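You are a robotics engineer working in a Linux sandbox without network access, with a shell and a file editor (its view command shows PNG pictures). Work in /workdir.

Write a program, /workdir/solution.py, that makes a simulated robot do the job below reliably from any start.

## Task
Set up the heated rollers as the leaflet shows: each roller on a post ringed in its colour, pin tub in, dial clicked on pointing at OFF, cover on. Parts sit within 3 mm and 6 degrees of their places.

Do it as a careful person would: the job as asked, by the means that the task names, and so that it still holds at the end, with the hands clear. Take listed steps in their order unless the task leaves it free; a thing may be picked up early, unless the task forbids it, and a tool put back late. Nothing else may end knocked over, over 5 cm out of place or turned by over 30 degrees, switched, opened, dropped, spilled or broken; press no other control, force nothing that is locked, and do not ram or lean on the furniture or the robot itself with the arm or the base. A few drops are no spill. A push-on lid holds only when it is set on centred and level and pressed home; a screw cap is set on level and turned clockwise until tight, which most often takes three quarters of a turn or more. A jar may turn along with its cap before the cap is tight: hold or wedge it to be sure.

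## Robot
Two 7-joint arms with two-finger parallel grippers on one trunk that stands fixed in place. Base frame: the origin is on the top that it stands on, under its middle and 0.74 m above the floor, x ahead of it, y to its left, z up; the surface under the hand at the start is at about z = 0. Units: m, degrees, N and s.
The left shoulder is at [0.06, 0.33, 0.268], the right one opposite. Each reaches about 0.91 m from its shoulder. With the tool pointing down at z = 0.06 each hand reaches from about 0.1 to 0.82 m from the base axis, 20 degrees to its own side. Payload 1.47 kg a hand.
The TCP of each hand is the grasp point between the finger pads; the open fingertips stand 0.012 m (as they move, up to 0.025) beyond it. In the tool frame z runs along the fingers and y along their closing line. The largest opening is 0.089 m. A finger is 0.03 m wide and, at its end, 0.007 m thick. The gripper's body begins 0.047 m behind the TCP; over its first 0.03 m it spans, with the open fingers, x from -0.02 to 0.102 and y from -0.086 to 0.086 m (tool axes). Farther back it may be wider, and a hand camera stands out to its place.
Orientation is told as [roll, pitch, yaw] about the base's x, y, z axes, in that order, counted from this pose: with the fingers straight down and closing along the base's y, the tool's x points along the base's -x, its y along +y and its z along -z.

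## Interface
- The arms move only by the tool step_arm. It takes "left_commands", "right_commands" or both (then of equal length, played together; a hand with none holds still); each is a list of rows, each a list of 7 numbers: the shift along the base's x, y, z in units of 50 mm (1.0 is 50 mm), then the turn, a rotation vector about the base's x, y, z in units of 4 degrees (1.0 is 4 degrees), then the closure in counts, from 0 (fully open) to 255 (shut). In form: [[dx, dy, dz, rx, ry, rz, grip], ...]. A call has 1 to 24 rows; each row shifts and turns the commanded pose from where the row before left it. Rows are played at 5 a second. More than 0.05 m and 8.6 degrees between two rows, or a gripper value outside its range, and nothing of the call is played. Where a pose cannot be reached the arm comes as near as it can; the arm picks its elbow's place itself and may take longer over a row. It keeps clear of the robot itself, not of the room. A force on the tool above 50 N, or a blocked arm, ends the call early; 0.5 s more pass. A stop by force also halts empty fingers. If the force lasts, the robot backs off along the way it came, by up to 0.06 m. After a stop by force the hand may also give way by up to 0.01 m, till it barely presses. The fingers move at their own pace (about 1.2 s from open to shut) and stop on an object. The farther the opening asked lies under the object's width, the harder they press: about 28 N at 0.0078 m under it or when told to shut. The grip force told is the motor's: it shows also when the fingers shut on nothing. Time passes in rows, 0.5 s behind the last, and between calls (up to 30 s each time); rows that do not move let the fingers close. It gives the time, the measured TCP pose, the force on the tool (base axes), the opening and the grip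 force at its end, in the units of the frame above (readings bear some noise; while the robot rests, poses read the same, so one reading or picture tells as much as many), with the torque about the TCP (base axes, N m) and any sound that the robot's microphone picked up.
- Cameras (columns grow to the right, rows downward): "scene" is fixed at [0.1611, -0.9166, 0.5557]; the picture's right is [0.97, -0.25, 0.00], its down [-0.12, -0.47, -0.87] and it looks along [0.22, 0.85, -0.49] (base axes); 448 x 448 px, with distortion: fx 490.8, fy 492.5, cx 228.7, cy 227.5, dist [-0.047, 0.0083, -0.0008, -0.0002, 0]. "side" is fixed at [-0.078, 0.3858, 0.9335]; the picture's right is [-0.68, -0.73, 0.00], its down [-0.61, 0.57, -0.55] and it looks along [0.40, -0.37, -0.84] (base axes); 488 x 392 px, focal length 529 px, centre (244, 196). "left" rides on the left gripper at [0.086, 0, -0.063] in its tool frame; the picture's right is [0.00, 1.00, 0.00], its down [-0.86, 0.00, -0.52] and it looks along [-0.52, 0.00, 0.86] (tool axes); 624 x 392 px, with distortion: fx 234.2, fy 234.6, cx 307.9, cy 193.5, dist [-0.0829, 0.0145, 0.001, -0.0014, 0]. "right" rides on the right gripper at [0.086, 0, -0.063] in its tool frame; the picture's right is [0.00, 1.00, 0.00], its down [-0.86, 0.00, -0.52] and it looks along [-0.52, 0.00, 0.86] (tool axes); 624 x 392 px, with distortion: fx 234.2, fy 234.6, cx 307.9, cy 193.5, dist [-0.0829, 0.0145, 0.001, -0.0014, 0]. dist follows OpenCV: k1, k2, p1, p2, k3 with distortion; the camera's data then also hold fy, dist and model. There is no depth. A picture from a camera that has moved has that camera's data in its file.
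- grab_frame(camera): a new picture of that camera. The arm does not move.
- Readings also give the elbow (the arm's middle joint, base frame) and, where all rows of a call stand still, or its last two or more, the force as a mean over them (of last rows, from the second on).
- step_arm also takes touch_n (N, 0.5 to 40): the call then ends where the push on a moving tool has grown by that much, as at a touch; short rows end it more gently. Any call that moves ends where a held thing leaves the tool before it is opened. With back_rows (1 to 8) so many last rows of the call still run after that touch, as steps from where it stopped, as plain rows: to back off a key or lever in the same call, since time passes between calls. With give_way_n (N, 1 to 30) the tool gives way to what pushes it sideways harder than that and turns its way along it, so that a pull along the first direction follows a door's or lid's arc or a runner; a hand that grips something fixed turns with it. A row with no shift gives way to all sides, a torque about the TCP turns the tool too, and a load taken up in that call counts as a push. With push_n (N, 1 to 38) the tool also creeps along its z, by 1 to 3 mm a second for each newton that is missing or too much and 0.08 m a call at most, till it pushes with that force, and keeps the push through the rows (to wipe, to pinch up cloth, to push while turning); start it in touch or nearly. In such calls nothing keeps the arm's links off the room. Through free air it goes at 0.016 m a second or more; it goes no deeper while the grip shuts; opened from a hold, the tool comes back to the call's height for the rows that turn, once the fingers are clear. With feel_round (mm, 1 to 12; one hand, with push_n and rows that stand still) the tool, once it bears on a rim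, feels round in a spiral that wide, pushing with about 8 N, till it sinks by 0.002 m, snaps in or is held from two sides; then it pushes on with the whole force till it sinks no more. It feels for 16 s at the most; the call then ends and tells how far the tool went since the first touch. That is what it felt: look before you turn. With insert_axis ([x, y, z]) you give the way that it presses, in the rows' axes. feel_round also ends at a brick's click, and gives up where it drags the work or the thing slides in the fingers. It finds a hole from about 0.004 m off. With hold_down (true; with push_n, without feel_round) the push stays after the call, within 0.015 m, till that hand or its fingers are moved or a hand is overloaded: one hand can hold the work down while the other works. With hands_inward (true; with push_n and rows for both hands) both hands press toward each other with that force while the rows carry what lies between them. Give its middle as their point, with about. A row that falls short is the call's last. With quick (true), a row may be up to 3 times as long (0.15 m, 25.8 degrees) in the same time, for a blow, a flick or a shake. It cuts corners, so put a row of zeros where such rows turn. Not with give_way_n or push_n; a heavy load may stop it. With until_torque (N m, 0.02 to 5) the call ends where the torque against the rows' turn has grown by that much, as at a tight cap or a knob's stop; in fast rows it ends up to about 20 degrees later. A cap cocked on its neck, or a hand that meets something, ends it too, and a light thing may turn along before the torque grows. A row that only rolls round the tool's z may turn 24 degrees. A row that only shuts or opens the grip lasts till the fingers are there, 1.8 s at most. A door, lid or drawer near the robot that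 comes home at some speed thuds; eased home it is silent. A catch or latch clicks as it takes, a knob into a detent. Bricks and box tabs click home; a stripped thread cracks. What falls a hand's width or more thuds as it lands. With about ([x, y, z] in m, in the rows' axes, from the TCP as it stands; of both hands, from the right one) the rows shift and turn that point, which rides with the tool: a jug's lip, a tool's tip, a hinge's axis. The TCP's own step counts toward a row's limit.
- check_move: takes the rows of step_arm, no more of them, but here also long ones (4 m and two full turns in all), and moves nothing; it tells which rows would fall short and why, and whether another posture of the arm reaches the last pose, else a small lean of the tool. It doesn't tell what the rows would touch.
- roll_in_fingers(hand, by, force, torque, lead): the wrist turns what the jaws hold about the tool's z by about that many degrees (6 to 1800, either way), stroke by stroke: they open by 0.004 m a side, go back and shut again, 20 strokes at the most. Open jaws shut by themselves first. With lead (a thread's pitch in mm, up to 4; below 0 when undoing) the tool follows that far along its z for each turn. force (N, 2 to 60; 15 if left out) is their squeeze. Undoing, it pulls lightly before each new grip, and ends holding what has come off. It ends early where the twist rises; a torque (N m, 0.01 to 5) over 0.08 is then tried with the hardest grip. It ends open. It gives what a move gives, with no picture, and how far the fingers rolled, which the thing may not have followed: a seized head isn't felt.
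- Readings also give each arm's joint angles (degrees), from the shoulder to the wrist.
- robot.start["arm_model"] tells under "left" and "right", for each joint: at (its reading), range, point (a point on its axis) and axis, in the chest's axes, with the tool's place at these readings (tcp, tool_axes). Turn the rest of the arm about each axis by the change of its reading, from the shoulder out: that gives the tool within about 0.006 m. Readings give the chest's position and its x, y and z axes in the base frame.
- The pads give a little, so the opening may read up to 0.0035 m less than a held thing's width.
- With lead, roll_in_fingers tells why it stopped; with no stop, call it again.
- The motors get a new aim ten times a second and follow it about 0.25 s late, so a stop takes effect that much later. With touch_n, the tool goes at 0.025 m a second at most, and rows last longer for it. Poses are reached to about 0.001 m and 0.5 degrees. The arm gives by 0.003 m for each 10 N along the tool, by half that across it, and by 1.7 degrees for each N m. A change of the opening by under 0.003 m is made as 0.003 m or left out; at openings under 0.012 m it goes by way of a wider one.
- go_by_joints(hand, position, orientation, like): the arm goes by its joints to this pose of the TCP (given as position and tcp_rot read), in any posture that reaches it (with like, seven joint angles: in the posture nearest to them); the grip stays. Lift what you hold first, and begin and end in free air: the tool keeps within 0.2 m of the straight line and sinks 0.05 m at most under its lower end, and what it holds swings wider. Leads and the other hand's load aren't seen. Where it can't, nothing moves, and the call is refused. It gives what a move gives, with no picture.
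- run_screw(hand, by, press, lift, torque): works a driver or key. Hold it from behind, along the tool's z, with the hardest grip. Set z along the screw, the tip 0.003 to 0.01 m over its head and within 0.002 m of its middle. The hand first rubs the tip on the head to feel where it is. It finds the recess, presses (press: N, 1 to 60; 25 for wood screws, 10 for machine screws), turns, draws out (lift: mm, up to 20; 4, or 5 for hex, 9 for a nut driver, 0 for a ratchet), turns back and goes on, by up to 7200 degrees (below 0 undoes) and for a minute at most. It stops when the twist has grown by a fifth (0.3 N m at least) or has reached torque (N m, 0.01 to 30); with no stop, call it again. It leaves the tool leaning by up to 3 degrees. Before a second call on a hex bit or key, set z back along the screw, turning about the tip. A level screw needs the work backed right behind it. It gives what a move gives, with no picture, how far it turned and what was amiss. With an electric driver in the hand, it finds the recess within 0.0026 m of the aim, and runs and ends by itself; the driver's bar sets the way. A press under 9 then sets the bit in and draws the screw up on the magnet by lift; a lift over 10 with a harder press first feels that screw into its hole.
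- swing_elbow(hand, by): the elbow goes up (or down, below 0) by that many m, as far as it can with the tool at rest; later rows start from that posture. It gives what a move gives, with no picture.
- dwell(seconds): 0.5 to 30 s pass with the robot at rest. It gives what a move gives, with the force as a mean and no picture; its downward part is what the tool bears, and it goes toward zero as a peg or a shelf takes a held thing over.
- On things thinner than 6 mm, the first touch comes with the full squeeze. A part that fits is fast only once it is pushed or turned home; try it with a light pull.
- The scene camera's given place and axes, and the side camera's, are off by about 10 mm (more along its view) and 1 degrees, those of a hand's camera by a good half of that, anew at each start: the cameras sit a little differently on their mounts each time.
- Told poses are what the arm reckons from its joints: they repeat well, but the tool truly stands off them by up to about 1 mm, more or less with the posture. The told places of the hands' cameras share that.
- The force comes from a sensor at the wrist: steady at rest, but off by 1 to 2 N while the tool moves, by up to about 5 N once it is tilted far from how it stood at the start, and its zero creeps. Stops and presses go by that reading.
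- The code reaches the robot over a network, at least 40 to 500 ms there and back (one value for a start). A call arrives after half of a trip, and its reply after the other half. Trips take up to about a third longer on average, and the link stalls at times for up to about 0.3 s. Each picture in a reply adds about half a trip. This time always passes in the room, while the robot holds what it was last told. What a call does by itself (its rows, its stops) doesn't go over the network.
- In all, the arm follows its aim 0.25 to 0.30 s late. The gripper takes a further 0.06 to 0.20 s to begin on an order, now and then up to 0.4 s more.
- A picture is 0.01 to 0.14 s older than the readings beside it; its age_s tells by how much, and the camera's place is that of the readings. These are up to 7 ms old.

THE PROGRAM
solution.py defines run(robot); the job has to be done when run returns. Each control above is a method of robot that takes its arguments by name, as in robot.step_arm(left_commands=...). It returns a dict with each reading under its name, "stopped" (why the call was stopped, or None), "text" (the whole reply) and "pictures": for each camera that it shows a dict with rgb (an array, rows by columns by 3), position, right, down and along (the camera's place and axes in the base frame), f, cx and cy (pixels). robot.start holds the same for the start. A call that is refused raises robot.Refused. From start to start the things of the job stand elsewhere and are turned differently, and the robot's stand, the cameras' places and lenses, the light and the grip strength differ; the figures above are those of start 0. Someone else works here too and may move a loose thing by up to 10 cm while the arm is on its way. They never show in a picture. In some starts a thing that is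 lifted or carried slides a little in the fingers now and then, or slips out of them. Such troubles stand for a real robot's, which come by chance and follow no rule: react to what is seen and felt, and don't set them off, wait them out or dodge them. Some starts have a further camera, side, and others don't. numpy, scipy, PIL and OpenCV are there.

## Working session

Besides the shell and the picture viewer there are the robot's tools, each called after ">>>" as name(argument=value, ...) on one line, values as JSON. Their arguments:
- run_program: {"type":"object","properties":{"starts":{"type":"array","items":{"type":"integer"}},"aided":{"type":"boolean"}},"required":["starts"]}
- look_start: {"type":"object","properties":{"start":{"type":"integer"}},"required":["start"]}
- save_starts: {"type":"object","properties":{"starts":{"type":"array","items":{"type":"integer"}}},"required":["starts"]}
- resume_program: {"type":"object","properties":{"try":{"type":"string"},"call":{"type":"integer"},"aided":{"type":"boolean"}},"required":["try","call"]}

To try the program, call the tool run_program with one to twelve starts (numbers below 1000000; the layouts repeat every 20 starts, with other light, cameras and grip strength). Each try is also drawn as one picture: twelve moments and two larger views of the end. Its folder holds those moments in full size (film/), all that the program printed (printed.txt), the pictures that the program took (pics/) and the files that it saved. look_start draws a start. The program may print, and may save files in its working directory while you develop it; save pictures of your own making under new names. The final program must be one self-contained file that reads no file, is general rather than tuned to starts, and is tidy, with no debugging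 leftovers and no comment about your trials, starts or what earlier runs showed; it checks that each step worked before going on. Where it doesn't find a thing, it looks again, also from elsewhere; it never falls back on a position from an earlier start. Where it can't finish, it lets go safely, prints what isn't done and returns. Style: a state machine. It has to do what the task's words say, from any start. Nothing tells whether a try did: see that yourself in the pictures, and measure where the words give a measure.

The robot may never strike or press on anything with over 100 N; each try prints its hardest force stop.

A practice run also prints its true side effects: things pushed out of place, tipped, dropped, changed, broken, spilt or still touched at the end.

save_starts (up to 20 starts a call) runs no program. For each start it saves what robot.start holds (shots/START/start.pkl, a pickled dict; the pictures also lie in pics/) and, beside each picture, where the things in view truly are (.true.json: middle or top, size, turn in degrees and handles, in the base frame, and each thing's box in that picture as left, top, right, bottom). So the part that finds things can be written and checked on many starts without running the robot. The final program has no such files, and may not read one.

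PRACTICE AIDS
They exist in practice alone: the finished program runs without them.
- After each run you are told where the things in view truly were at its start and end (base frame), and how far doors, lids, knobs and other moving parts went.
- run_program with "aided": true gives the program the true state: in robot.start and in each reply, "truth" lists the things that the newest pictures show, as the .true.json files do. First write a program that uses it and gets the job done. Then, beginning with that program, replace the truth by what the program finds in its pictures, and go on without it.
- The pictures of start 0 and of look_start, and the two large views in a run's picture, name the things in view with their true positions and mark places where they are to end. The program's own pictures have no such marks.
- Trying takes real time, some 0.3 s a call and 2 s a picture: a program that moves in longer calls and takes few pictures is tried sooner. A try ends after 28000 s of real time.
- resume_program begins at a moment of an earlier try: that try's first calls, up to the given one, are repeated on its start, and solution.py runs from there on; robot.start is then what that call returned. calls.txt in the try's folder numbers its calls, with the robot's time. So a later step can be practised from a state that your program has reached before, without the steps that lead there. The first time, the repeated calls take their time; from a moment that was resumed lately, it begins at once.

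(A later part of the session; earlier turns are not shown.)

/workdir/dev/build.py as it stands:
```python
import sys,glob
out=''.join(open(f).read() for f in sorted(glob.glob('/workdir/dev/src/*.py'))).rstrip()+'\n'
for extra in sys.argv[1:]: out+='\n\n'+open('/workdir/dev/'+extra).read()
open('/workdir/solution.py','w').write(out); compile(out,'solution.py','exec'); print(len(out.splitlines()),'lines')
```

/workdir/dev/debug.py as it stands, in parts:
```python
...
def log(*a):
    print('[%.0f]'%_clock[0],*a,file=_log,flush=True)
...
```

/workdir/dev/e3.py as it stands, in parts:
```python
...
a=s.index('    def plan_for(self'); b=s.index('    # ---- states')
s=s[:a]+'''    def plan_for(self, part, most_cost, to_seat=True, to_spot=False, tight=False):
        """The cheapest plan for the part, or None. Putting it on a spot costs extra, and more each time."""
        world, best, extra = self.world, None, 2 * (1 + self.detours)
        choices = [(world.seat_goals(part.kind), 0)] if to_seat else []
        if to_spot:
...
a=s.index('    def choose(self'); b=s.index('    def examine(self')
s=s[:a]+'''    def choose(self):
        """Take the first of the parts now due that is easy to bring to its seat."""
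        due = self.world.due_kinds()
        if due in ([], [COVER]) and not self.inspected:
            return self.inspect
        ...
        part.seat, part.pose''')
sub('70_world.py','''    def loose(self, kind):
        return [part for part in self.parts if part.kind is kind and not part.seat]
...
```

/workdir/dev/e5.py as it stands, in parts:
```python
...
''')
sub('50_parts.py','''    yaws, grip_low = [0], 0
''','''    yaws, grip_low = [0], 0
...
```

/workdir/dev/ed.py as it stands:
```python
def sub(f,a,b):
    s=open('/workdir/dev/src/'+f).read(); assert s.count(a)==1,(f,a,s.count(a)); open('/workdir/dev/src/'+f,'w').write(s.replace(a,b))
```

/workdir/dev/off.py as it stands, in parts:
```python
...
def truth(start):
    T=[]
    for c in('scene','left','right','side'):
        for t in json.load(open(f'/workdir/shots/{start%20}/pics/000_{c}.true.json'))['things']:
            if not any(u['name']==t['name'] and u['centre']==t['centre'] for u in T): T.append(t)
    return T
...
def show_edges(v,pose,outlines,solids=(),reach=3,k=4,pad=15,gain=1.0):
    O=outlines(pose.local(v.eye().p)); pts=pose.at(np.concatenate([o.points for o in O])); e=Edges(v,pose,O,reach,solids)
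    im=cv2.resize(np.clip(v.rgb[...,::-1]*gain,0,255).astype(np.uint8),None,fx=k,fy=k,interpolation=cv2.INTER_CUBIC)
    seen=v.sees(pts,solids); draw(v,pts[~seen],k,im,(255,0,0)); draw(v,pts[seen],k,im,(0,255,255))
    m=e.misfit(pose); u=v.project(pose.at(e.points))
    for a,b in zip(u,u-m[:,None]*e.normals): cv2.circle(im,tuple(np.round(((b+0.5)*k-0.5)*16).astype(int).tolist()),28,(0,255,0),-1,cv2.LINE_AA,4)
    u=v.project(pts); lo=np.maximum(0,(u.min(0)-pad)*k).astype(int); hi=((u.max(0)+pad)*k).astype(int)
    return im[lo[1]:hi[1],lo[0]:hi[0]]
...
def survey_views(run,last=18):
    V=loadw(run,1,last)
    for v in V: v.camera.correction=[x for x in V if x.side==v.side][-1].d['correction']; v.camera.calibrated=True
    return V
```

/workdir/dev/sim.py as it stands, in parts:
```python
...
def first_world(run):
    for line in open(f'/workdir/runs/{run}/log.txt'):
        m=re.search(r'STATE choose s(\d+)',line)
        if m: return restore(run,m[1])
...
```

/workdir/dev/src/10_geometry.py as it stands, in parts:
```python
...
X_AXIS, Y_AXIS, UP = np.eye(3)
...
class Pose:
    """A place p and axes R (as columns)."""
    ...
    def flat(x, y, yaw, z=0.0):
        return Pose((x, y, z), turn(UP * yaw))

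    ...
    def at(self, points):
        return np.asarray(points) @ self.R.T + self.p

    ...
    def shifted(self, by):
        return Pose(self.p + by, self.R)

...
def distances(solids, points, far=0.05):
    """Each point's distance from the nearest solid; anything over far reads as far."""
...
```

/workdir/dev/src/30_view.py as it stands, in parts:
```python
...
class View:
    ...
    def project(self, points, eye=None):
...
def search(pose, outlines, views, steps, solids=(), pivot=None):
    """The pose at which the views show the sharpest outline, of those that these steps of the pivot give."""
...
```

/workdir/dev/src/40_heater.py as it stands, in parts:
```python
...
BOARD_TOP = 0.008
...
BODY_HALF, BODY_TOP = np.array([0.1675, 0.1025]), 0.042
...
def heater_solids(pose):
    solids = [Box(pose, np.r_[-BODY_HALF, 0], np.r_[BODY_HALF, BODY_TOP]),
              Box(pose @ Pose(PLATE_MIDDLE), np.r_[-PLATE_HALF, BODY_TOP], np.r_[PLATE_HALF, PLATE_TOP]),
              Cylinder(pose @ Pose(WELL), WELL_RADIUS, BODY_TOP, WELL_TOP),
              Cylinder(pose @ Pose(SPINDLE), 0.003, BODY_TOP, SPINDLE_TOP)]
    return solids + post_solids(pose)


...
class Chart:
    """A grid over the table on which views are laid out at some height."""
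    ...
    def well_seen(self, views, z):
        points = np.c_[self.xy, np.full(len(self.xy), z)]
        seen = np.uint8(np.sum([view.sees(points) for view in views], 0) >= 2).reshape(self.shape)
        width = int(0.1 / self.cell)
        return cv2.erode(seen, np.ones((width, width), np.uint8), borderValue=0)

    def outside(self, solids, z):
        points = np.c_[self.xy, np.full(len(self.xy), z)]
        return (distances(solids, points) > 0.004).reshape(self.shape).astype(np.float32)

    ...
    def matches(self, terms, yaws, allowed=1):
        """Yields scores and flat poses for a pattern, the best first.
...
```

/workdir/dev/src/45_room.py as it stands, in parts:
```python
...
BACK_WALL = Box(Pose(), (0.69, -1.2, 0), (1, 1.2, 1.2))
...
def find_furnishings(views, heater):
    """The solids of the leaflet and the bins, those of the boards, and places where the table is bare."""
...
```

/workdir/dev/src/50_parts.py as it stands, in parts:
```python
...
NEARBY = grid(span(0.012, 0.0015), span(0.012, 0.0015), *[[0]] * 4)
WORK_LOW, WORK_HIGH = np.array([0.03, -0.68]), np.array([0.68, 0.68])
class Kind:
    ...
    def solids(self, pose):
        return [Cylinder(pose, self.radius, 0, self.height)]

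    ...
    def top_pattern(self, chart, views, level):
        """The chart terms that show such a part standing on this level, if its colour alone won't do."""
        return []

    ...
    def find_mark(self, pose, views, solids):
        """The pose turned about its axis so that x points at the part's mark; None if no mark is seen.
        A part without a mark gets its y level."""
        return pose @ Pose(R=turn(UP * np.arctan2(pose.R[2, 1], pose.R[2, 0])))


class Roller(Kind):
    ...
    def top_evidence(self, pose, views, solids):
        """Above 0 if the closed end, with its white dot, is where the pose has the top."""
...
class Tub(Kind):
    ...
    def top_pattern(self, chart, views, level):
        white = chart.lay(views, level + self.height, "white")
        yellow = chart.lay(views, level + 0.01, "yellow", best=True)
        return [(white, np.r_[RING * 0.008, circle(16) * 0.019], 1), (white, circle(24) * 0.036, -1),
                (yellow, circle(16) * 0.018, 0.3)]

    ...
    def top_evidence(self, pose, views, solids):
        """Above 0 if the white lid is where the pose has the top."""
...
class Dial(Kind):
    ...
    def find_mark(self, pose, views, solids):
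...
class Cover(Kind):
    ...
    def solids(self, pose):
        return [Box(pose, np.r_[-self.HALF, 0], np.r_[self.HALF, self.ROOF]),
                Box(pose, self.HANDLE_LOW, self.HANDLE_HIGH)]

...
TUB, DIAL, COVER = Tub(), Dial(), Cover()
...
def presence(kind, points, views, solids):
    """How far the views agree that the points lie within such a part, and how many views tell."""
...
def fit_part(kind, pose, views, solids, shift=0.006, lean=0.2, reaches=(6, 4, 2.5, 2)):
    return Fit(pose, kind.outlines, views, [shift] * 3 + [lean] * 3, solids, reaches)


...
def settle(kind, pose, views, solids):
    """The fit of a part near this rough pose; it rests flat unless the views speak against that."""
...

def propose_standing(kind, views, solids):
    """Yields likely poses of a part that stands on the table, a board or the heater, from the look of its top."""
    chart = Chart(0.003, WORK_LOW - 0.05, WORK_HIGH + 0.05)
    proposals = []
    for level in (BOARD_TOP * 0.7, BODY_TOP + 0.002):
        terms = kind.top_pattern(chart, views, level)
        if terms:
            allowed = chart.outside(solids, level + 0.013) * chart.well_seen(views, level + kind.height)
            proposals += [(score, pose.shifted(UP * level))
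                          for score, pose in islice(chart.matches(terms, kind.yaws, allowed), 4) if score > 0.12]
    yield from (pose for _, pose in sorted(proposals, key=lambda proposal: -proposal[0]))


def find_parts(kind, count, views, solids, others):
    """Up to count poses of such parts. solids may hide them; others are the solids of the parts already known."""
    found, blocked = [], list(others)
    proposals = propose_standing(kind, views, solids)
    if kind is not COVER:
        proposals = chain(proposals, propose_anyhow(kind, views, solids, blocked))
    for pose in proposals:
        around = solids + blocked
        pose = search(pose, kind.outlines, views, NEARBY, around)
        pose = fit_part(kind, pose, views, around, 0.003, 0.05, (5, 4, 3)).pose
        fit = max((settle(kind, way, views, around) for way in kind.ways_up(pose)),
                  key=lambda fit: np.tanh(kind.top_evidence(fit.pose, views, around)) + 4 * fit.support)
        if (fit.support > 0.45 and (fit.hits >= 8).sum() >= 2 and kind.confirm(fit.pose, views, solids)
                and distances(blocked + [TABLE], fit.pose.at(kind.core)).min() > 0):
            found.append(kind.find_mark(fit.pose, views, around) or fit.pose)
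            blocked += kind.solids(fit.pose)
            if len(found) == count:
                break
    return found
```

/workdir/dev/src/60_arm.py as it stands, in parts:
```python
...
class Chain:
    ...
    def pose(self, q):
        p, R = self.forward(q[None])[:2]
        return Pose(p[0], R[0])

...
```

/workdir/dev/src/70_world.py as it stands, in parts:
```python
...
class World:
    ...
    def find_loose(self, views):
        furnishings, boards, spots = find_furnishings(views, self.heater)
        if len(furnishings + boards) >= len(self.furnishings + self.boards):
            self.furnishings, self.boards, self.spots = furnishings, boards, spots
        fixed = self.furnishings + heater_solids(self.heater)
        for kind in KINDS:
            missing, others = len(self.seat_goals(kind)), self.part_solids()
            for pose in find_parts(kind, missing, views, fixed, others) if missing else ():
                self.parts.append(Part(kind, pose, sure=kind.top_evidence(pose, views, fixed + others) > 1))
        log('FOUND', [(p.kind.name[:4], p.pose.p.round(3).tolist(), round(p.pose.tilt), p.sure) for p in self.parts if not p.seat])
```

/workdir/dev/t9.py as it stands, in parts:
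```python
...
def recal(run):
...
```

```bash
cd /workdir/dev; export OMP_NUM_THREADS=1; cat > t31.py <<'E'
from sim import *
job=first_world('018_start14'); w=job.world
V=survey_views('018_start14')
fixed=w.furnishings+heater_solids(w.heater)
others=[s for p in w.parts if p.kind not in (DIAL,COVER) for s in p.solids()]
tp=Pose.flat(0.1708,-0.454,np.radians(-101)).shifted(UP*0.008)
chart = Chart(0.003, WORK_LOW - 0.05, WORK_HIGH + 0.05)
for level in (BOARD_TOP * 0.7, BODY_TOP + 0.002):
    terms=DIAL.top_pattern(chart,V,level); allowed = chart.outside(fixed, level + 0.013) * chart.well_seen(V, level + DIAL.height)
    print(level,[(round(s,2),p.p.round(3)) for s,p in islice(chart.matches(terms,DIAL.yaws,allowed),6)])
f=settle(DIAL,tp,V,fixed+others); print(f.support,f.hits,f.expected,DIAL.top_evidence(f.pose,V,fixed+others),presence(DIAL,f.pose.at(DIAL.core),V,fixed)[0].mean())
d=[p for p in w.parts if p.kind is DIAL][0]
f=fit_part(DIAL,d.pose,V,fixed+others,1e-4,1e-3); print(f.support,f.hits,f.expected,DIAL.top_evidence(f.pose,V,fixed+others),presence(DIAL,f.pose.at(DIAL.core),V,fixed)[0].mean())
ims=[]
for p in (tp,d.pose):
  for v in V[:9]:
    u=v.project(p.at(DIAL.core))
    if (u>0).all() and (u<[624,392]).all(): ims.append(cv2.resize(show_edges(v,p,DIAL.outlines,fixed+others,pad=25),(250,250)))
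while len(ims)%5: ims.append(ims[0]*0)
cv2.imwrite('/workdir/view/a.png',np.vstack([np.hstack(ims[i:i+5]) for i in range(0,len(ims),5)]))
E
python t31.py
```

```text
0.0056 [(0.33, array([ 0.187, -0.454,  0.   ])), (0.12, array([ 0.163, -0.463,  0.   ])), (0.09, array([ 0.682, -0.436,  0.   ])), (0.08, array([0.163, 0.635, 0.   ])), (0.08, array([ 0.211, -0.262,  0.   ])), (0.08, array([0.415, 0.398, 0.   ]))]
0.044000000000000004 [(0.46, array([ 0.316, -0.571,  0.   ])), (0.14, array([0.484, 0.059, 0.   ])), (0.1, array([0.316, 0.377, 0.   ])), (0.1, array([0.661, 0.326, 0.   ])), (0.09, array([0.169, 0.65 , 0.   ])), (0.09, array([ 0.679, -0.001,  0.   ]))]
0.8938775510204081 [24  0 14  0 10 34 30 18 34 20 15  5  0 15  0  0  0  0] [26  0 16  0 10 34 34 24 34 23 16  8  0 20  0  0  0  0] 1.9586902069629037 0.7046477449844554
0.39303482587064675 [ 0  0 12  0  0  6  3 16 12 20  0  0  0 10  0  0  0  0] [ 0  0 28  0  0 30 28 30 32 31  0  0  0 22  0  0  0  0] 0.9642853080666081 0.7209041523526387
```

View /workdir/view/a.png

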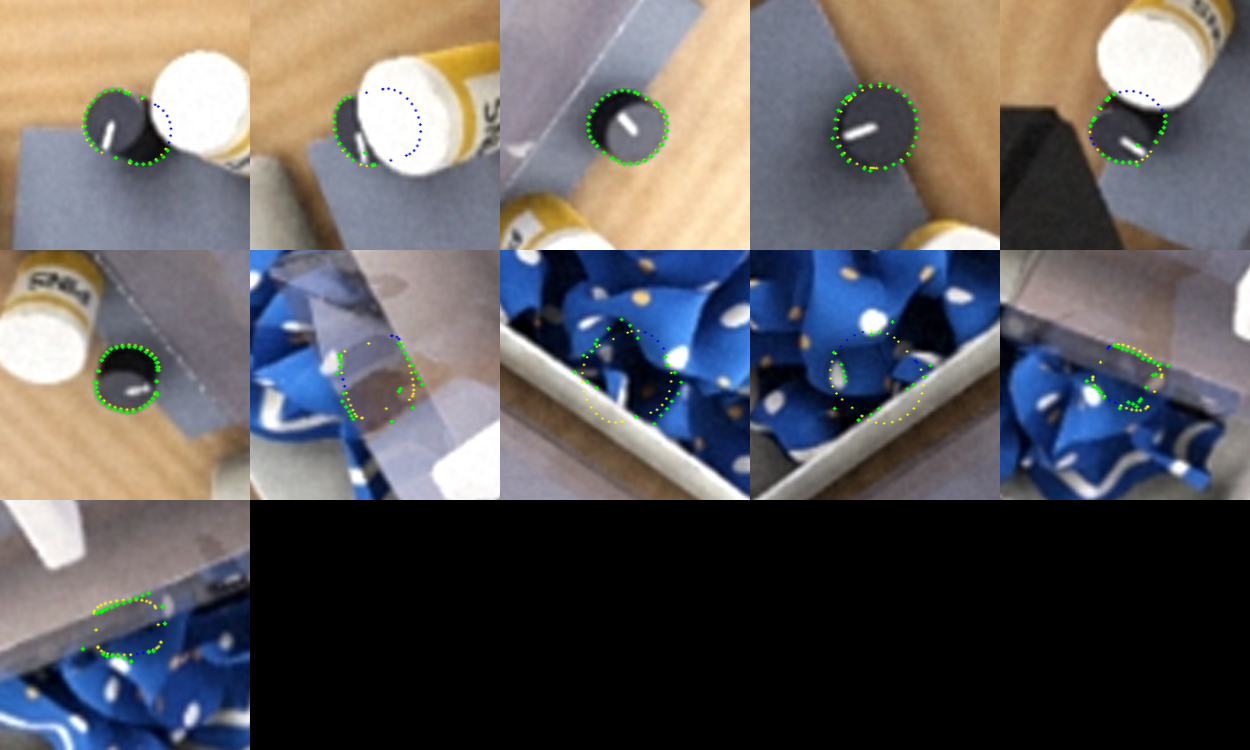

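```bash
cd /workdir/dev; cat t9.py; cat src/40_heater.py; sed -n 95,160p src/10_geometry.py
```

```text
from off import *
NAMES={'pink roller':'pink hair roller','purple roller':'purple hair roller','teal roller':'teal hair roller','pin tub':'pin tub','dial':'heat dial','cover':'roller cover'}
ALL=RUNS+['010_start13','010_start16','010_start17']
def recal(run):
    if run[:3] in('004','005'): V,H=surveyed(run)
    else: V=survey_views(run); H=restore(run,3).world.heater
    f=f'/workdir/dev/cal3_{run}.pkl'
    if os.path.exists(f): c=pickle.load(open(f,'rb'))
    else:
        c={}
        for s in('right','left'):
            W=[v for v in V if v.side==s]; H=calibrate(W[0].camera,W,H).pose; c[s]=W[0].camera.correction
        c['H']=(H.p,H.R); pickle.dump(c,open(f,'wb'))
    for v in V: v.camera.correction=c[v.side]; v.cache={}
    return V,Pose(*c['H'])
def test(run):
    V,H=recal(run); T=truth(int(run.split('start')[1]))
    tall,boards,spots=find_furnishings(V,H)
    solids=tall+heater_solids(H); others=[]; out=[]
    for k in KINDS:
        t=time.time(); P=find_parts(k,len(k.seats),V,solids,others); dt=time.time()-t
        tt=[x for x in T if x['name']==NAMES[k.name]]; es=[]
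        for p in P:
            ev=k.top_evidence(p,V,solids+others); others+=k.solids(p); c=p.at(UP*k.height/2)
            x=min(tt,key=lambda x:np.linalg.norm(c-x['centre'])); es.append('%.1f/%.0f%s'%(np.linalg.norm(c-x['centre'])*1000,p.tilt-x['tilt'],'(t%.0f ev%.1f)'%(x['tilt'],ev) if x['tilt']>3 or ev<1 else ''))
            if k in(DIAL,COVER):
                es.append('yaw%.1f'%((np.degrees(np.arctan2(p.R[1,0],p.R[0,0]))-x['yaw']-(90 if k is DIAL else 0)+90)%180-90))
        out.append('%s %d/%d %s %.0fs'%(k.name[:4],len(P),len(k.seats),' '.join(es),dt))
    print(run,' | '.join(out),flush=True)
if __name__=='__main__':
    for a in sys.argv[1:]: test(ALL[int(a)] if len(a)<3 else a)
# ---------------------------------------------------------------- the heater

TABLE_LOW, TABLE_HIGH = np.array([-0.02, -0.9]), np.array([0.72, 0.9])
BOARD_TOP = 0.008

# The heater's frame lies on the table under its middle: x toward the controls, y toward the pink row.
BODY_HALF, BODY_TOP = np.array([0.1675, 0.1025]), 0.042
PLATE_MIDDLE, PLATE_HALF, PLATE_TOP = np.array([-0.0425, 0, 0]), np.array([0.115, 0.090]), 0.050
POST_TOP, POST_CHAMFER = 0.102, 0.0025
POST_RADIUS = {"pink": 0.012, "purple": 0.009, "teal": 0.006}
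RING_RADIUS = {"pink": 0.022, "purple": 0.019, "teal": 0.0155}
POSTS = ([("pink", PLATE_MIDDLE + (0.070 * k, 0.056, 0)) for k in (-1, 0, 1)]
         + [("purple", PLATE_MIDDLE + (0.056 * k, -0.002, 0)) for k in (-1.5, -0.5, 0.5, 1.5)]
         + [("teal", PLATE_MIDDLE + (0.056 * k, -0.058, 0)) for k in (-1.5, -0.5, 0.5, 1.5)])
WELL, WELL_RADIUS, WELL_TOP = np.array([0.123, 0.052, 0]), 0.028, 0.054
SPINDLE, SPINDLE_TOP = np.array([0.123, -0.050, 0]), 0.052
OFF_DIRECTION = Y_AXIS


def heater_solids(pose):
    solids = [Box(pose, np.r_[-BODY_HALF, 0], np.r_[BODY_HALF, BODY_TOP]),
              Box(pose @ Pose(PLATE_MIDDLE), np.r_[-PLATE_HALF, BODY_TOP], np.r_[PLATE_HALF, PLATE_TOP]),
              Cylinder(pose @ Pose(WELL), WELL_RADIUS, BODY_TOP, WELL_TOP),
              Cylinder(pose @ Pose(SPINDLE), 0.003, BODY_TOP, SPINDLE_TOP)]
    return solids + post_solids(pose)


def post_solids(pose, top=POST_TOP):
    return [Cylinder(pose @ Pose(place), POST_RADIUS[colour], PLATE_TOP, top) for colour, place in POSTS]


def heater_outlines(eye):
    outlines = []
    for colour, place in POSTS:
        outlines.append(disc_outline(place + UP * PLATE_TOP, RING_RADIUS[colour], colour))
        tip = disc_outline(place + UP * (POST_TOP - POST_CHAMFER), POST_RADIUS[colour], "white", 16)
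        far = tip.outward @ (eye - place) < 0
        outlines.append(Outline(tip.points[far], tip.tangents[far], tip.outward[far], "white"))
    for i, sign in grid((0, 1), (-1, 1)):
        outward, half = np.eye(3)[i] * sign, np.eye(3)[1 - i] * PLATE_HALF[1 - i]
        middle = PLATE_MIDDLE + outward * PLATE_HALF[i]
        middle = middle + UP * (BODY_TOP if (eye - middle) @ outward > 0 else PLATE_TOP - 0.001)
        outlines.append(line_outline(middle - half, middle + half, outward, "dark", 24))
    return outlines


class Chart:
    """A grid over the table on which views are laid out at some height."""

    def __init__(self, cell, low=TABLE_LOW, high=TABLE_HIGH):
        self.cell, self.low = cell, np.array(low, float)
        axes = [np.arange(a, b, cell) for a, b in zip(low, high)]
        self.shape = tuple(len(axis) for axis in axes)
        self.xy = grid(*axes)

    def lay(self, views, z, channel, best=False):
        """A channel's mean over the views that show each cell at height z, or its highest value."""
        points = np.c_[self.xy, np.full(len(self.xy), z)]
        seen = np.array([view.sees(points) for view in views])
        values = np.array([view.read(channel, points) for view in views]) * seen
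        chart = values.max(0) if best else values.sum(0) / np.maximum(seen.sum(0), 1)
        return chart.reshape(self.shape).astype(np.float32)

    def well_seen(self, views, z):
        points = np.c_[self.xy, np.full(len(self.xy), z)]
        seen = np.uint8(np.sum([view.sees(points) for view in views], 0) >= 2).reshape(self.shape)
        width = int(0.1 / self.cell)
        return cv2.erode(seen, np.ones((width, width), np.uint8), borderValue=0)

    def outside(self, solids, z):
        points = np.c_[self.xy, np.full(len(self.xy), z)]
        return (distances(solids, points) > 0.004).reshape(self.shape).astype(np.float32)

    def read(self, chart, points):
        return sample(chart, ((points[..., :2] - self.low) / self.cell)[..., ::-1])

    def matches(self, terms, yaws, allowed=1):
        """Yields scores and flat poses for a pattern, the best first.
        terms are (chart, points in the thing's frame, weight)."""
        scores = np.zeros((len(yaws),) + self.shape, np.float32)
        for score, yaw in zip(scores, yaws):
            for chart, points, weight in terms:
                cells = np.round(points @ turn(UP * yaw).T / self.cell).astype(int)[:, :2]
                half = np.abs(cells).max()
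                kernel = np.zeros((2 * half + 1, 2 * half + 1), np.float32)
                np.add.at(kernel, tuple((cells + half).T), weight / len(cells))
                score += cv2.filter2D(chart, -1, kernel, borderType=cv2.BORDER_CONSTANT)
        best, best_yaw = (scores.max(0) * allowed).ravel(), scores.argmax(0).ravel()
        while True:
            i = best.argmax()
            yield float(best[i]), Pose.flat(*self.xy[i], yaws[best_yaw[i]])
            best[np.linalg.norm(self.xy - self.xy[i], axis=1) < 0.025] = 0

    def match(self, terms, yaws):
        return next(self.matches(terms, yaws))


def spot_heater(views):
    """The heater's rough pose from the pattern of its rings, or None."""
    chart = Chart(0.004)
    terms = []
    for colour, radius in RING_RADIUS.items():
        seen = chart.lay(views, PLATE_TOP, colour)
        rings = [place + circle(8) * radius * 0.7 for other, place in POSTS if other == colour]
        terms.append((cv2.GaussianBlur(seen, (0, 0), 0.8), np.concatenate(rings), 1 / 3))
    score, pose = chart.match(terms, np.radians(np.arange(0, 360, 3)))
    return pose if score > 0.3 else None


def fit_heater(pose, views, spread, solids=(), reaches=(6, 4, 2.5, 2)):
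    return Fit(pose, heater_outlines, views, spread, post_solids(pose, POST_TOP - 0.006) + list(solids), reaches)


def calibrate(camera, views, pose):
    """Find how the camera sits on its mount from its views of the heater. Gives the heater's fit."""
    spread = np.r_[0.03, 0.03, 0.0003, 0.001, 0.001, 0.2, [0.006] * 3, [0.012] * 3] / 6
    state = np.r_[np.zeros(6), camera.correction]
    posts = post_solids(pose, POST_TOP - 0.006)
    for reach in (14, 10, 7, 4, 2.5, 2):
        now = pose.nudged(state[:6])
        camera.correction = state[6:]
        edges = [Edges(view, now, heater_outlines(now.local(view.eye().p)), reach, posts) for view in views]
        state = solve_robust(
            lambda x: np.concatenate([e.misfit(pose.nudged(x[:6]), e.view.eye(x[6:])) for e in edges]),
            state, lambda x: x / spread, 0.6 * reach)
        posts = post_solids(pose.nudged(state[:6]), POST_TOP - 0.006)
    camera.correction, camera.calibrated = state[6:], True
    return fit_heater(pose.nudged(state[:6]), views, [1e-4] * 6, reaches=(2,))



    def skin(self, spacing):
        counts = np.ceil(2 * self.half / spacing).astype(int) + 1
        points = grid(*[np.linspace(-h, h, n) for h, n in zip(self.half, counts)])
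        return self.pose.at(points[(np.abs(points) > self.half - 1e-9).any(1)])


class Cylinder:
    """Stands along its frame's z axis, from low to high."""

    def __init__(self, frame, radius, low, high):
        self.half = np.array([radius, (high - low) / 2])
        self.pose = frame @ Pose(UP * (high + low) / 2)
        self.radius = np.linalg.norm(self.half)

    def distance(self, points):
        q = self.pose.local(points)
        return outside_distance(np.stack([np.hypot(q[..., 0], q[..., 1]), np.abs(q[..., 2])], -1) - self.half)

    def corners(self):
        rim = circle(20) * self.half[0]
        return self.pose.at(np.r_[rim - UP * self.half[1], rim + UP * self.half[1]])

    def skin(self, spacing):
        rim = circle(int(2 * np.pi * self.half[0] / spacing) + 4) * self.half[0]
        levels = np.linspace(-self.half[1], self.half[1], int(2 * self.half[1] / spacing) + 2)
        return self.pose.at(np.concatenate([rim + UP * z for z in levels] + [np.outer(levels[[0, -1]], UP)]))


def rod(start, end, radius):
    length = np.linalg.norm(end - start)
    return Cylinder(Pose(start, turn_between(UP, (end - start) / length)), radius, 0, length)


def distances(solids, points, far=0.05):
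    """Each point's distance from the nearest solid; anything over far reads as far."""
    flat = points.reshape(-1, 3)
    nearest = np.full(len(flat), far, float)
    if len(flat):
        low, high = flat.min(0), flat.max(0)
        squares = (flat ** 2).sum(1)
        for solid in solids:
            centre, reach = solid.pose.p, solid.radius + far
            if np.linalg.norm(centre - np.clip(centre, low, high)) < reach:
                near = np.flatnonzero(squares - 2 * flat @ centre < reach ** 2 - centre @ centre)
                nearest[near] = np.minimum(nearest[near], solid.distance(flat[near]))
    return nearest.reshape(points.shape[:-1])


def solve_robust(misfit, start, prior, scale, rounds=4):
    """Gauss-Newton that ignores misfits far over scale; prior(x) gives misfits in standard deviations."""
    x = np.array(start, float)
    for _ in range(rounds):
        r, s = misfit(x), prior(x)
        steps = np.eye(len(x)) * 1e-5
        J = np.stack([misfit(x + d) - r for d in steps], 1) / 1e-5
        S = np.stack([prior(x + d) - s for d in steps], 1) / 1e-5
        w = 1 / (1 + (r / scale) ** 2) ** 2
        x -= np.linalg.solve(J.T @ (J * w[:, None]) + S.T @ S, J.T @ (w * r) + S.T @ s)
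    return x
```

```bash
cd /workdir/dev; export OMP_NUM_THREADS=1; python - <<'E'
from ed import sub
sub('50_parts.py','def propose_standing(kind, views, solids):','def propose_standing(kind, views, solids, heater):')
sub('50_parts.py','''    for level in (BOARD_TOP * 0.7, BODY_TOP + 0.002):
        terms = kind.top_pattern(chart, views, level)
        if terms:
            allowed = chart.outside(solids, level + 0.013) * chart.well_seen(views, level + kind.height)
''','''    for level, ground in ((BOARD_TOP * 0.7, 1), (BODY_TOP + 0.002, 1 - chart.outside(heater_solids(heater), 0))):
        terms = kind.top_pattern(chart, views, level)
        if terms:
            allowed = ground * chart.outside(solids, level + 0.013) * chart.well_seen(views, level + kind.height)
''')
sub('50_parts.py','''def find_parts(kind, count, views, solids, others):
    """Up to count poses of such parts. solids may hide them; others are the solids of the parts already known."""
    found, blocked = [], list(others)
    proposals = propose_standing(kind, views, solids)
''','''def find_parts(kind, count, views, heater, solids, others):
    """Up to count poses of such parts. solids may hide them; others are the solids of the parts already known."""
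    found, blocked = [], list(others)
    proposals = propose_standing(kind, views, solids, heater)
''')
sub('50_parts.py','''            found.append(kind.find_mark(fit.pose, views, around) or fit.pose)
            blocked += kind.solids(fit.pose)
            if len(found) == count:
                break
    return found
''','''            found.append((fit.support, kind.find_mark(fit.pose, views, around) or fit.pose))
            blocked += kind.solids(fit.pose)
            if sum(support > 0.65 for support, _ in found) == count:
                break
    log(kind.name, np.round([s for s, _ in found], 2))
    return [pose for _, pose in sorted(found, key=lambda find: -find[0])[:count]]
''')
sub('70_world.py','find_parts(kind, missing, views, fixed, others)','find_parts(kind, missing, views, self.heater, fixed, others)')
E
sed -i 's/find_parts(k,len(k.seats),V,solids,others)/find_parts(k,len(k.seats),V,H,solids,others)/; s/^def test(run):/import off; off.log=lambda n,s: print(n[:4],s,end=" ")\ndef test(run):/; s/    print(run,/    print(); print(run,/' t9.py
(timeout 560 python t9.py 018_start14 018_start10 018_start15 015_start1 015_start2 015_start3 015_start4 > /tmp/a.txt 2>&1 &  timeout 560 python t9.py 015_start5 015_start7 0 6 7 8 9  > /tmp/b.txt 2>&1; wait); cat /tmp/a.txt /tmp/b.txt
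```

```text
pink [0.94 0.82 0.79] purp [0.98 0.96 0.88 0.92] teal [0.93 0.96 0.98 0.98] pin  [0.76] dial [0.91] cove [0.9] 
018_start14 pink 3/3 0.3/0 0.6/0 0.6/0 7s | purp 4/4 0.5/0 1.0/0 0.5/0 0.3/1(t89 ev0.1) 8s | teal 4/4 0.8/0 0.7/0 0.8/0(t14 ev1.3) 0.4/0 9s | pin  1/1 1.6/0 3s | dial 1/1 2.0/0 yaw-0.4 4s | cove 1/1 1.0/0 yaw0.1 3s
pink [0.94 0.89 0.81] purp [0.96 0.93 0.97 0.89] teal [0.95 0.96 0.91 0.96] pin  [0.82] dial [0.87] cove [] 
018_start10 pink 3/3 1.3/0 1.3/0 1.2/1(t89 ev0.0) 8s | purp 4/4 1.3/0 1.2/0 0.9/1(t89 ev0.3) 1.3/0 10s | teal 4/4 0.8/-1(t30 ev7.7) 1.2/0 1.3/0 1.2/0 8s | pin  1/1 1.0/0 3s | dial 1/1 1.7/0 yaw0.4 4s | cove 0/1  7s
pink [0.8  0.81 0.82] purp [0.98 0.97 0.96 0.98] teal [0.98 0.91 0.97 0.9 ] pin  [0.83] dial [0.93] cove [0.9] 
018_start15 pink 3/3 0.7/0 0.6/0 0.8/0 7s | purp 4/4 0.6/0 0.6/0 1.4/0(t90 ev0.3) 0.8/0 9s | teal 4/4 0.8/0 0.6/0 0.7/0 0.6/0 10s | pin  1/1 0.4/0 3s | dial 1/1 0.5/0 yaw-2.0 4s | cove 1/1 1.0/0 yaw0.1 3s
pink [0.91 0.94 0.98] purp [0.96 0.97 0.95 0.8 ] teal [0.94 0.95 0.95 0.97] pin  [0.65] dial [0.74] cove [0.64] 
015_start1 pink 3/3 0.9/0 0.9/0 1.1/0 7s | purp 4/4 0.8/0 0.5/0 1.0/0 1.1/0 10s | teal 4/4 0.7/0(t42 ev6.9) 1.1/0 1.0/0 1.0/0 8s | pin  1/1 1.6/0 14s | dial 1/1 1.2/0 yaw-0.2 4s | cove 1/1 1.8/0 yaw-0.2 8s
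pink [0.9  0.84 0.77] purp [0.95 0.91 0.94 0.93] teal [0.98 0.99 0.96 0.95] pin  [0.78] dial [0.81] cove [0.88] 
015_start2 pink 3/3 0.1/0 0.5/-0(t90 ev0.3) 0.3/0 7s | purp 4/4 0.3/0 1.0/1(t89 ev0.3) 0.4/0 0.2/0 9s | teal 4/4 0.4/0 0.4/0 0.5/0 1.0/0(t11 ev1.5) 10s | pin  1/1 1.3/0 3s | dial 1/1 2.7/0 yaw-1.2 4s | cove 1/1 1.2/0 yaw0.4 3s
pink [0.87 0.89 0.78] purp [0.96 0.95 0.94 0.77] teal [0.92 0.98 0.93 0.96] pin  [0.71] dial [0.87] cove [0.9] 
015_start3 pink 3/3 0.4/0 0.6/1(t89 ev0.3) 0.6/0 7s | purp 4/4 0.3/0 0.4/0 0.6/0 0.7/0 10s | teal 4/4 0.5/0 0.7/0 0.4/0 0.3/0 9s | pin  1/1 1.4/0 3s | dial 1/1 2.2/0 yaw1.9 4s | cove 1/1 1.7/0 yaw-0.2 3s
pink [0.87 0.85 0.88] purp [0.93 0.91 0.96 0.83] teal [0.91 0.9  0.8  0.86] pin  [0.71] dial [0.74] cove [0.82] 
015_start4 pink 3/3 1.6/0 1.9/1(t89 ev0.3) 1.6/0(t90 ev0.3) 8s | purp 4/4 1.2/0 1.6/0 1.3/0 1.7/0 10s | teal 4/4 1.5/0 1.4/0 1.8/0 1.9/0 10s | pin  1/1 1.9/0 3s | dial 1/1 2.4/0 yaw1.3 4s | cove 1/1 1.7/0 yaw0.5 3s
pink [0.94 0.8  0.95] purp [0.98 0.97 0.91 0.75] teal [0.9  0.97 0.95 0.97] pin  [0.76] dial [0.81] cove [0.82] 
015_start5 pink 3/3 0.7/0 1.2/0 1.5/1(t89 ev0.3) 7s | purp 4/4 0.9/0 0.2/0 1.7/1(t89 ev0.8) 1.3/0(t90 ev0.3) 8s | teal 4/4 0.2/0 0.6/0 0.9/0 0.8/0 9s | pin  1/1 1.4/0 3s | dial 1/1 2.8/-3(t26 ev0.9) yaw-2.1 3s | cove 1/1 1.5/0 yaw0.4 3s
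pink [0.84 0.84 0.79] purp [0.96 0.99 0.99 0.85] teal [0.94 0.9  0.97 0.89] pin  [0.74] dial [0.82] cove [0.82] 
015_start7 pink 3/3 0.7/0 0.7/0 0.7/0 8s | purp 4/4 0.5/0 0.7/0(t0 ev0.8) 0.7/0 0.7/0 9s | teal 4/4 0.6/0 0.8/0 0.6/0 0.8/0 8s | pin  1/1 0.8/-0(t21 ev11.2) 3s | dial 1/1 1.5/0 yaw-0.7 4s | cove 1/1 1.1/0 yaw0.0 2s
pink [0.94 0.96 0.95] purp [0.99 0.95 0.91 0.88] teal [0.97 0.98 0.8  0.84] pin  [0.65] dial [0.69] cove [0.9] 
004_start0 pink 3/3 0.9/0 0.9/0 0.5/0 7s | purp 4/4 1.0/0 0.8/0 1.8/1(t48 ev0.3) 0.9/0 9s | teal 4/4 1.0/0 0.8/0 0.8/0 0.8/0 9s | pin  1/1 0.8/0 13s | dial 1/1 0.9/0 yaw-0.4 4s | cove 1/1 0.6/0 yaw0.3 3s
pink [0.98 0.84 0.81] purp [0.97 0.97 0.87 0.92] teal [0.99 0.89 0.92 0.97] pin  [0.72] dial [0.94] cove [0.92] 
004_start14 pink 3/3 0.4/0 0.5/0 0.6/0 7s | purp 4/4 1.1/0 0.4/0 0.7/0 0.2/1(t89 ev0.2) 10s | teal 4/4 0.8/0 0.8/0 0.4/0 1.1/1(t14 ev1.9) 9s | pin  1/1 1.4/0 3s | dial 1/1 1.6/0 yaw1.9 4s | cove 1/1 0.6/0 yaw-0.1 3s
pink [0.87 0.92 0.89] purp [0.97 0.94 0.96 0.93] teal [0.91 0.91 0.94 0.88] pin  [0.71] dial [0.81] cove [0.89] 
010_start13 pink 3/3 1.1/0 1.3/0 0.9/0 8s | purp 4/4 1.1/0 1.1/0 1.3/0 1.1/0 9s | teal 4/4 1.2/0 1.0/0 1.1/0 1.7/0(t90 ev0.8) 8s | pin  1/1 1.6/0 3s | dial 1/1 1.3/0 yaw-0.1 4s | cove 1/1 2.2/0 yaw0.2 3s
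pink [0.96 0.95 0.79] purp [0.97 0.96 0.97 0.77] teal [0.97 0.79 0.97 0.85] pin  [0.74] dial [0.89] cove [0.9] 
010_start16 pink 3/3 0.4/0 0.3/0 0.3/0 8s | purp 4/4 0.5/0 0.3/0 0.7/0 0.2/0 9s | teal 4/4 0.2/0 0.2/0 0.2/0 0.2/0 9s | pin  1/1 0.4/0 3s | dial 1/1 1.2/0 yaw0.7 4s | cove 1/1 1.8/0 yaw-0.0 3s
pink [0.83 0.77 0.79] purp [0.97 0.95 0.89 0.96] teal [0.99 0.95 0.96 0.96] pin  [0.75] dial [0.9] cove [0.85] 
010_start17 pink 3/3 1.0/0 0.9/0 0.8/0 7s | purp 4/4 0.8/0 0.9/0 0.6/0 0.9/0 9s | teal 4/4 0.9/0 0.9/0 0.9/0 0.7/0 9s | pin  1/1 1.8/0 3s | dial 1/1 2.4/0 yaw-0.6 4s | cove 1/1 1.4/0 yaw0.1 3s
```

```bash
cd /workdir/dev; export OMP_NUM_THREADS=1; grep "FOUND" ../runs/018_start10/log.txt | grep -o "('cove.*"; cat > t31.py <<'E'
from t9 import *
V,H=recal('018_start10')
tall,boards,spots=find_furnishings(V,H); fixed=tall+heater_solids(H)
t=[x for x in truth(10) if 'cover' in x['name']][0]; print(t)
tp=Pose.flat(*t['centre'][:2],np.radians(t['yaw'])).shifted(UP*0.008)
chart = Chart(0.003, WORK_LOW - 0.05, WORK_HIGH + 0.05)
k=COVER
for level in (BOARD_TOP * 0.7,):
    terms=k.top_pattern(chart,V,level); allowed = chart.outside(fixed, level + 0.013) * chart.well_seen(V, level + k.height)
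    print(level,[(round(s,2),p.p.round(3),p.R[:2,0].round(2)) for s,p in islice(chart.matches(terms,k.yaws,allowed),6)])
f=settle(k,tp,V,fixed); print(f.support,f.hits,f.expected,presence(k,f.pose.at(k.core),V,fixed)[0].mean(), f.pose.p,f.pose.tilt)
for pose in propose_standing(k,V,fixed,H):
    pose = search(pose, k.outlines, V, NEARBY, fixed); print(pose.p)
    pose = fit_part(k, pose, V, fixed, 0.003, 0.05, (5, 4, 3)).pose
    f=settle(k,pose,V,fixed); print(f.support,f.hits,f.expected,presence(k,f.pose.at(k.core),V,fixed)[0].mean(), f.pose.p,f.pose.tilt)
ims=[]
for p in (tp,):
  for v in V:
    u=v.project(p.at(k.core))
    if (u>0).all() and (u<[624,392]).all(): ims.append(cv2.resize(show_edges(v,p,k.outlines,fixed,pad=25),(250,250)))
while len(ims)%5: ims.append(ims[0]*0)
cv2.imwrite('/workdir/view/a.png',np.vstack([np.hstack(ims[i:i+5]) for i in range(0,len(ims),5)]))
E
python t31.py
```

```text
('cove', [0.35, -0.451, 0.008], 0, True)]
{'name': 'roller cover', 'centre': [0.349, -0.451, 0.065], 'size': [0.24, 0.19, 0.113], 'yaw': -90.0, 'tilt': 0, 'foot_top_z': [0.008, 0.121], 'box': [140, 288, 280, 410]}
0.0056 [(0.44, array([0.682, 0.293, 0.   ]), array([1., 0.])), (0.43, array([0.682, 0.32 , 0.   ]), array([1., 0.])), (0.39, array([0.682, 0.347, 0.   ]), array([1., 0.])), (0.39, array([0.682, 0.266, 0.   ]), array([1., 0.])), (0.38, array([ 0.346, -0.457,  0.   ]), array([0., 1.])), (0.35, array([0.682, 0.374, 0.   ]), array([1., 0.]))]
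0.8822429906542056 [30  0 53  0  1 58 57 56 58 54 54  1  0 50  0  0  0  0] [33  6 60  0  7 60 60 60 60 60 60  9  0 60  0  0  0  0] 0.996860095669353 [ 0.3496 -0.4506  0.008 ] 0.007814511696356184
[0.685  0.29   0.0056]
0.10317460317460317 [0 0 0 0 0 0 0 0 0 0 0 0 0 0 8 0 0 5] [ 0  0  0  0  0  0  0  0  0  0  0  0  0  0 60  0  6 60] 1.0 [0.6805 0.2915 0.0168] 1.5118874208149031
[0.6835 0.332  0.0056]
0.0979020979020979 [0 0 0 0 0 0 0 0 0 0 0 0 0 0 6 0 0 8] [ 0  0  0  0  0  0  0  0  0  0  0  0  0  0 60 23  0 60] 1.0 [0.6836 0.3357 0.008 ] 0.0019902091836994087
[0.6835 0.335  0.0056]
0.09027777777777778 [0 0 0 0 0 0 0 0 0 0 0 0 0 0 6 0 0 7] [ 0  0  0  0  0  0  0  0  0  0  0  0  0  0 60 24  0 60] 1.0 [0.6836 0.3362 0.008 ] 0.0011713096117577807
[0.685  0.2675 0.0056]
0.11801242236024845 [0 0 0 0 0 0 0 0 0 0 0 0 0 0 8 0 6 5] [ 0  0  0  0  0  0  0  0  0  0  0  0  0  0 60  0 41 60] 0.9764751843398525 [0.6837 0.2662 0.008 ] 0.001719316980686633
[ 0.28   -0.1975  0.044 ]
0.1382316313823163 [ 4  8  8  3  1 16 10  6 26  0  7 12  1  9  0  0  0  0] [60 60 53 60 60 60 60 60 60 60 50 60 60 40  0  0  0  0] 0.6749847024283946 [ 0.2701 -0.1897  0.0419] 7.416109119106072
[ 0.3235 -0.205   0.044 ]
0.14640522875816994 [10  0  0  2  7 15 24 25  6  2  7 10  0  4  0  0  0  0] [60 53 31 60 60 60 60 60 60 60 29 52 60 60  0  0  0  0] 0.5072883726457796 [ 0.3217 -0.2006  0.0427] 3.2055810314506474
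[ 0.2545 -0.1975  0.044 ]
0.18471337579617833 [ 4 31 15  9  0  3  1  9  3  7 12 34 15  2  0  0  0  0] [60 60 58 59 53 60 52 60 45 60 55 60 60 43  0  0  0  0] 0.7867369249742607 [ 0.247  -0.205   0.0372] 7.431504547035054
[ 0.379 -0.19   0.044]
0.1332398316970547 [ 0  7 12  0  8 10  7  8 12  0 19  1 10  1  0  0  0  0] [44 30 60 23 60 60 60 60 60 46 60 30 60 60  0  0  0  0] 0.23720643789295187 [ 0.3649 -0.1936  0.0454] 9.176861267631752
```

View /workdir/view/a.png

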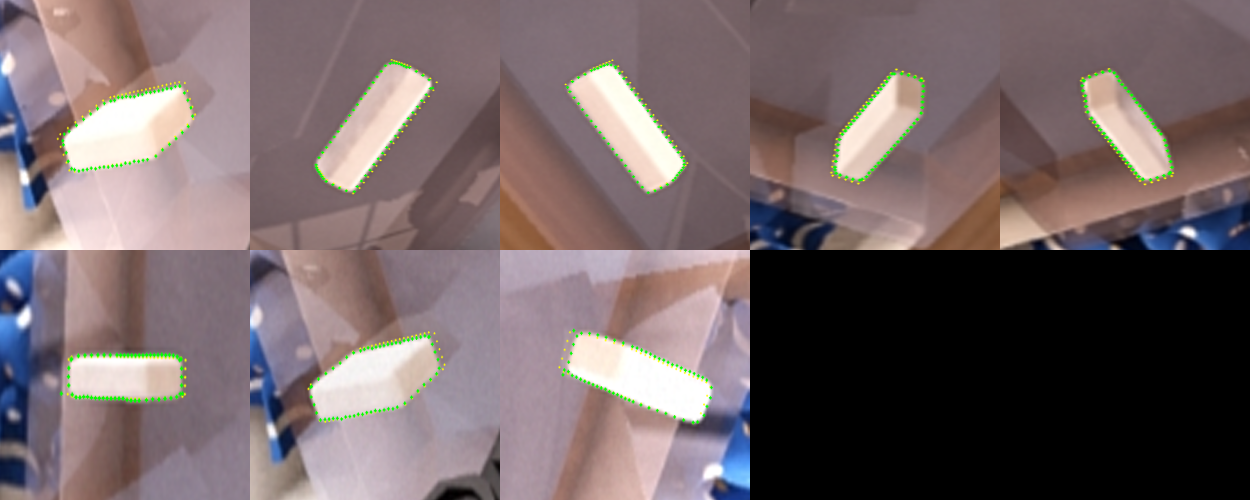

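```bash
cd /workdir/dev; export OMP_NUM_THREADS=1; python - <<'E'
from ed import sub
sub('40_heater.py','''    def outside(self, solids, z):
        points = np.c_[self.xy, np.full(len(self.xy), z)]
        return (distances(solids, points) > 0.004)''','''    def outside(self, solids, z, margin=0.004):
        points = np.c_[self.xy, np.full(len(self.xy), z)]
        return (distances(solids, points) > margin)''')
sub('50_parts.py','''    proposals = []
    for level, ground in ((BOARD_TOP * 0.7, 1), (BODY_TOP + 0.002, 1 - chart.outside(heater_solids(heater), 0))):
''','''    off_wall = chart.outside([BACK_WALL], 0, kind.solids(Pose())[0].half.min())
    proposals = []
    for level, ground in ((BOARD_TOP * 0.7, off_wall), (BODY_TOP + 0.002, 1 - chart.outside(heater_solids(heater), 0))):
''')
sub('50_parts.py','kind.yaws, allowed), 4) if','kind.yaws, allowed), 6) if')
sub('50_parts.py','support > 0.65 for','support > 0.6 for')
sub('50_parts.py',"    log(kind.name, np.round([s for s, _ in found], 2))\n","")
E
python t31.py | cut -c1-400 | head -8; python build.py debug.py
```

```text
{'name': 'roller cover', 'centre': [0.349, -0.451, 0.065], 'size': [0.24, 0.19, 0.113], 'yaw': -90.0, 'tilt': 0, 'foot_top_z': [0.008, 0.121], 'box': [140, 288, 280, 410]}
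0.0056 [(0.44, array([0.682, 0.293, 0.   ]), array([1., 0.])), (0.43, array([0.682, 0.32 , 0.   ]), array([1., 0.])), (0.39, array([0.682, 0.347, 0.   ]), array([1., 0.])), (0.39, array([0.682, 0.266, 0.   ]), array([1., 0.])), (0.38, array([ 0.346, -0.457,  0.   ]), array([0., 1.])), (0.35, array([0.682, 0.374, 0.   ]), array([1., 0.]))]
0.8822429906542056 [30  0 53  0  1 58 57 56 58 54 54  1  0 50  0  0  0  0] [33  6 60  0  7 60 60 60 60 60 60  9  0 60  0  0  0  0] 0.996860095669353 [ 0.3496 -0.4506  0.008 ] 0.007814511696356184
[ 0.3505 -0.4525  0.0056]
0.8822429906542056 [30  0 53  0  1 58 57 56 58 54 54  1  0 50  0  0  0  0] [33  6 60  0  7 60 60 60 60 60 60  9  0 60  0  0  0  0] 0.9968600956693529 [ 0.3496 -0.4506  0.008 ] 0.007881776724913787
[ 0.3505 -0.442   0.0056]
0.8822429906542056 [30  0 53  0  1 58 57 56 58 54 54  1  0 50  0  0  0  0] [33  6 60  0  7 60 60 60 60 60 60  9  0 60  0  0  0  0] 0.9968600956693529 [ 0.3496 -0.4506  0.008 ] 0.00790053476404664
[ 0.3535 -0.4885  0.0056]
2212 lines
```

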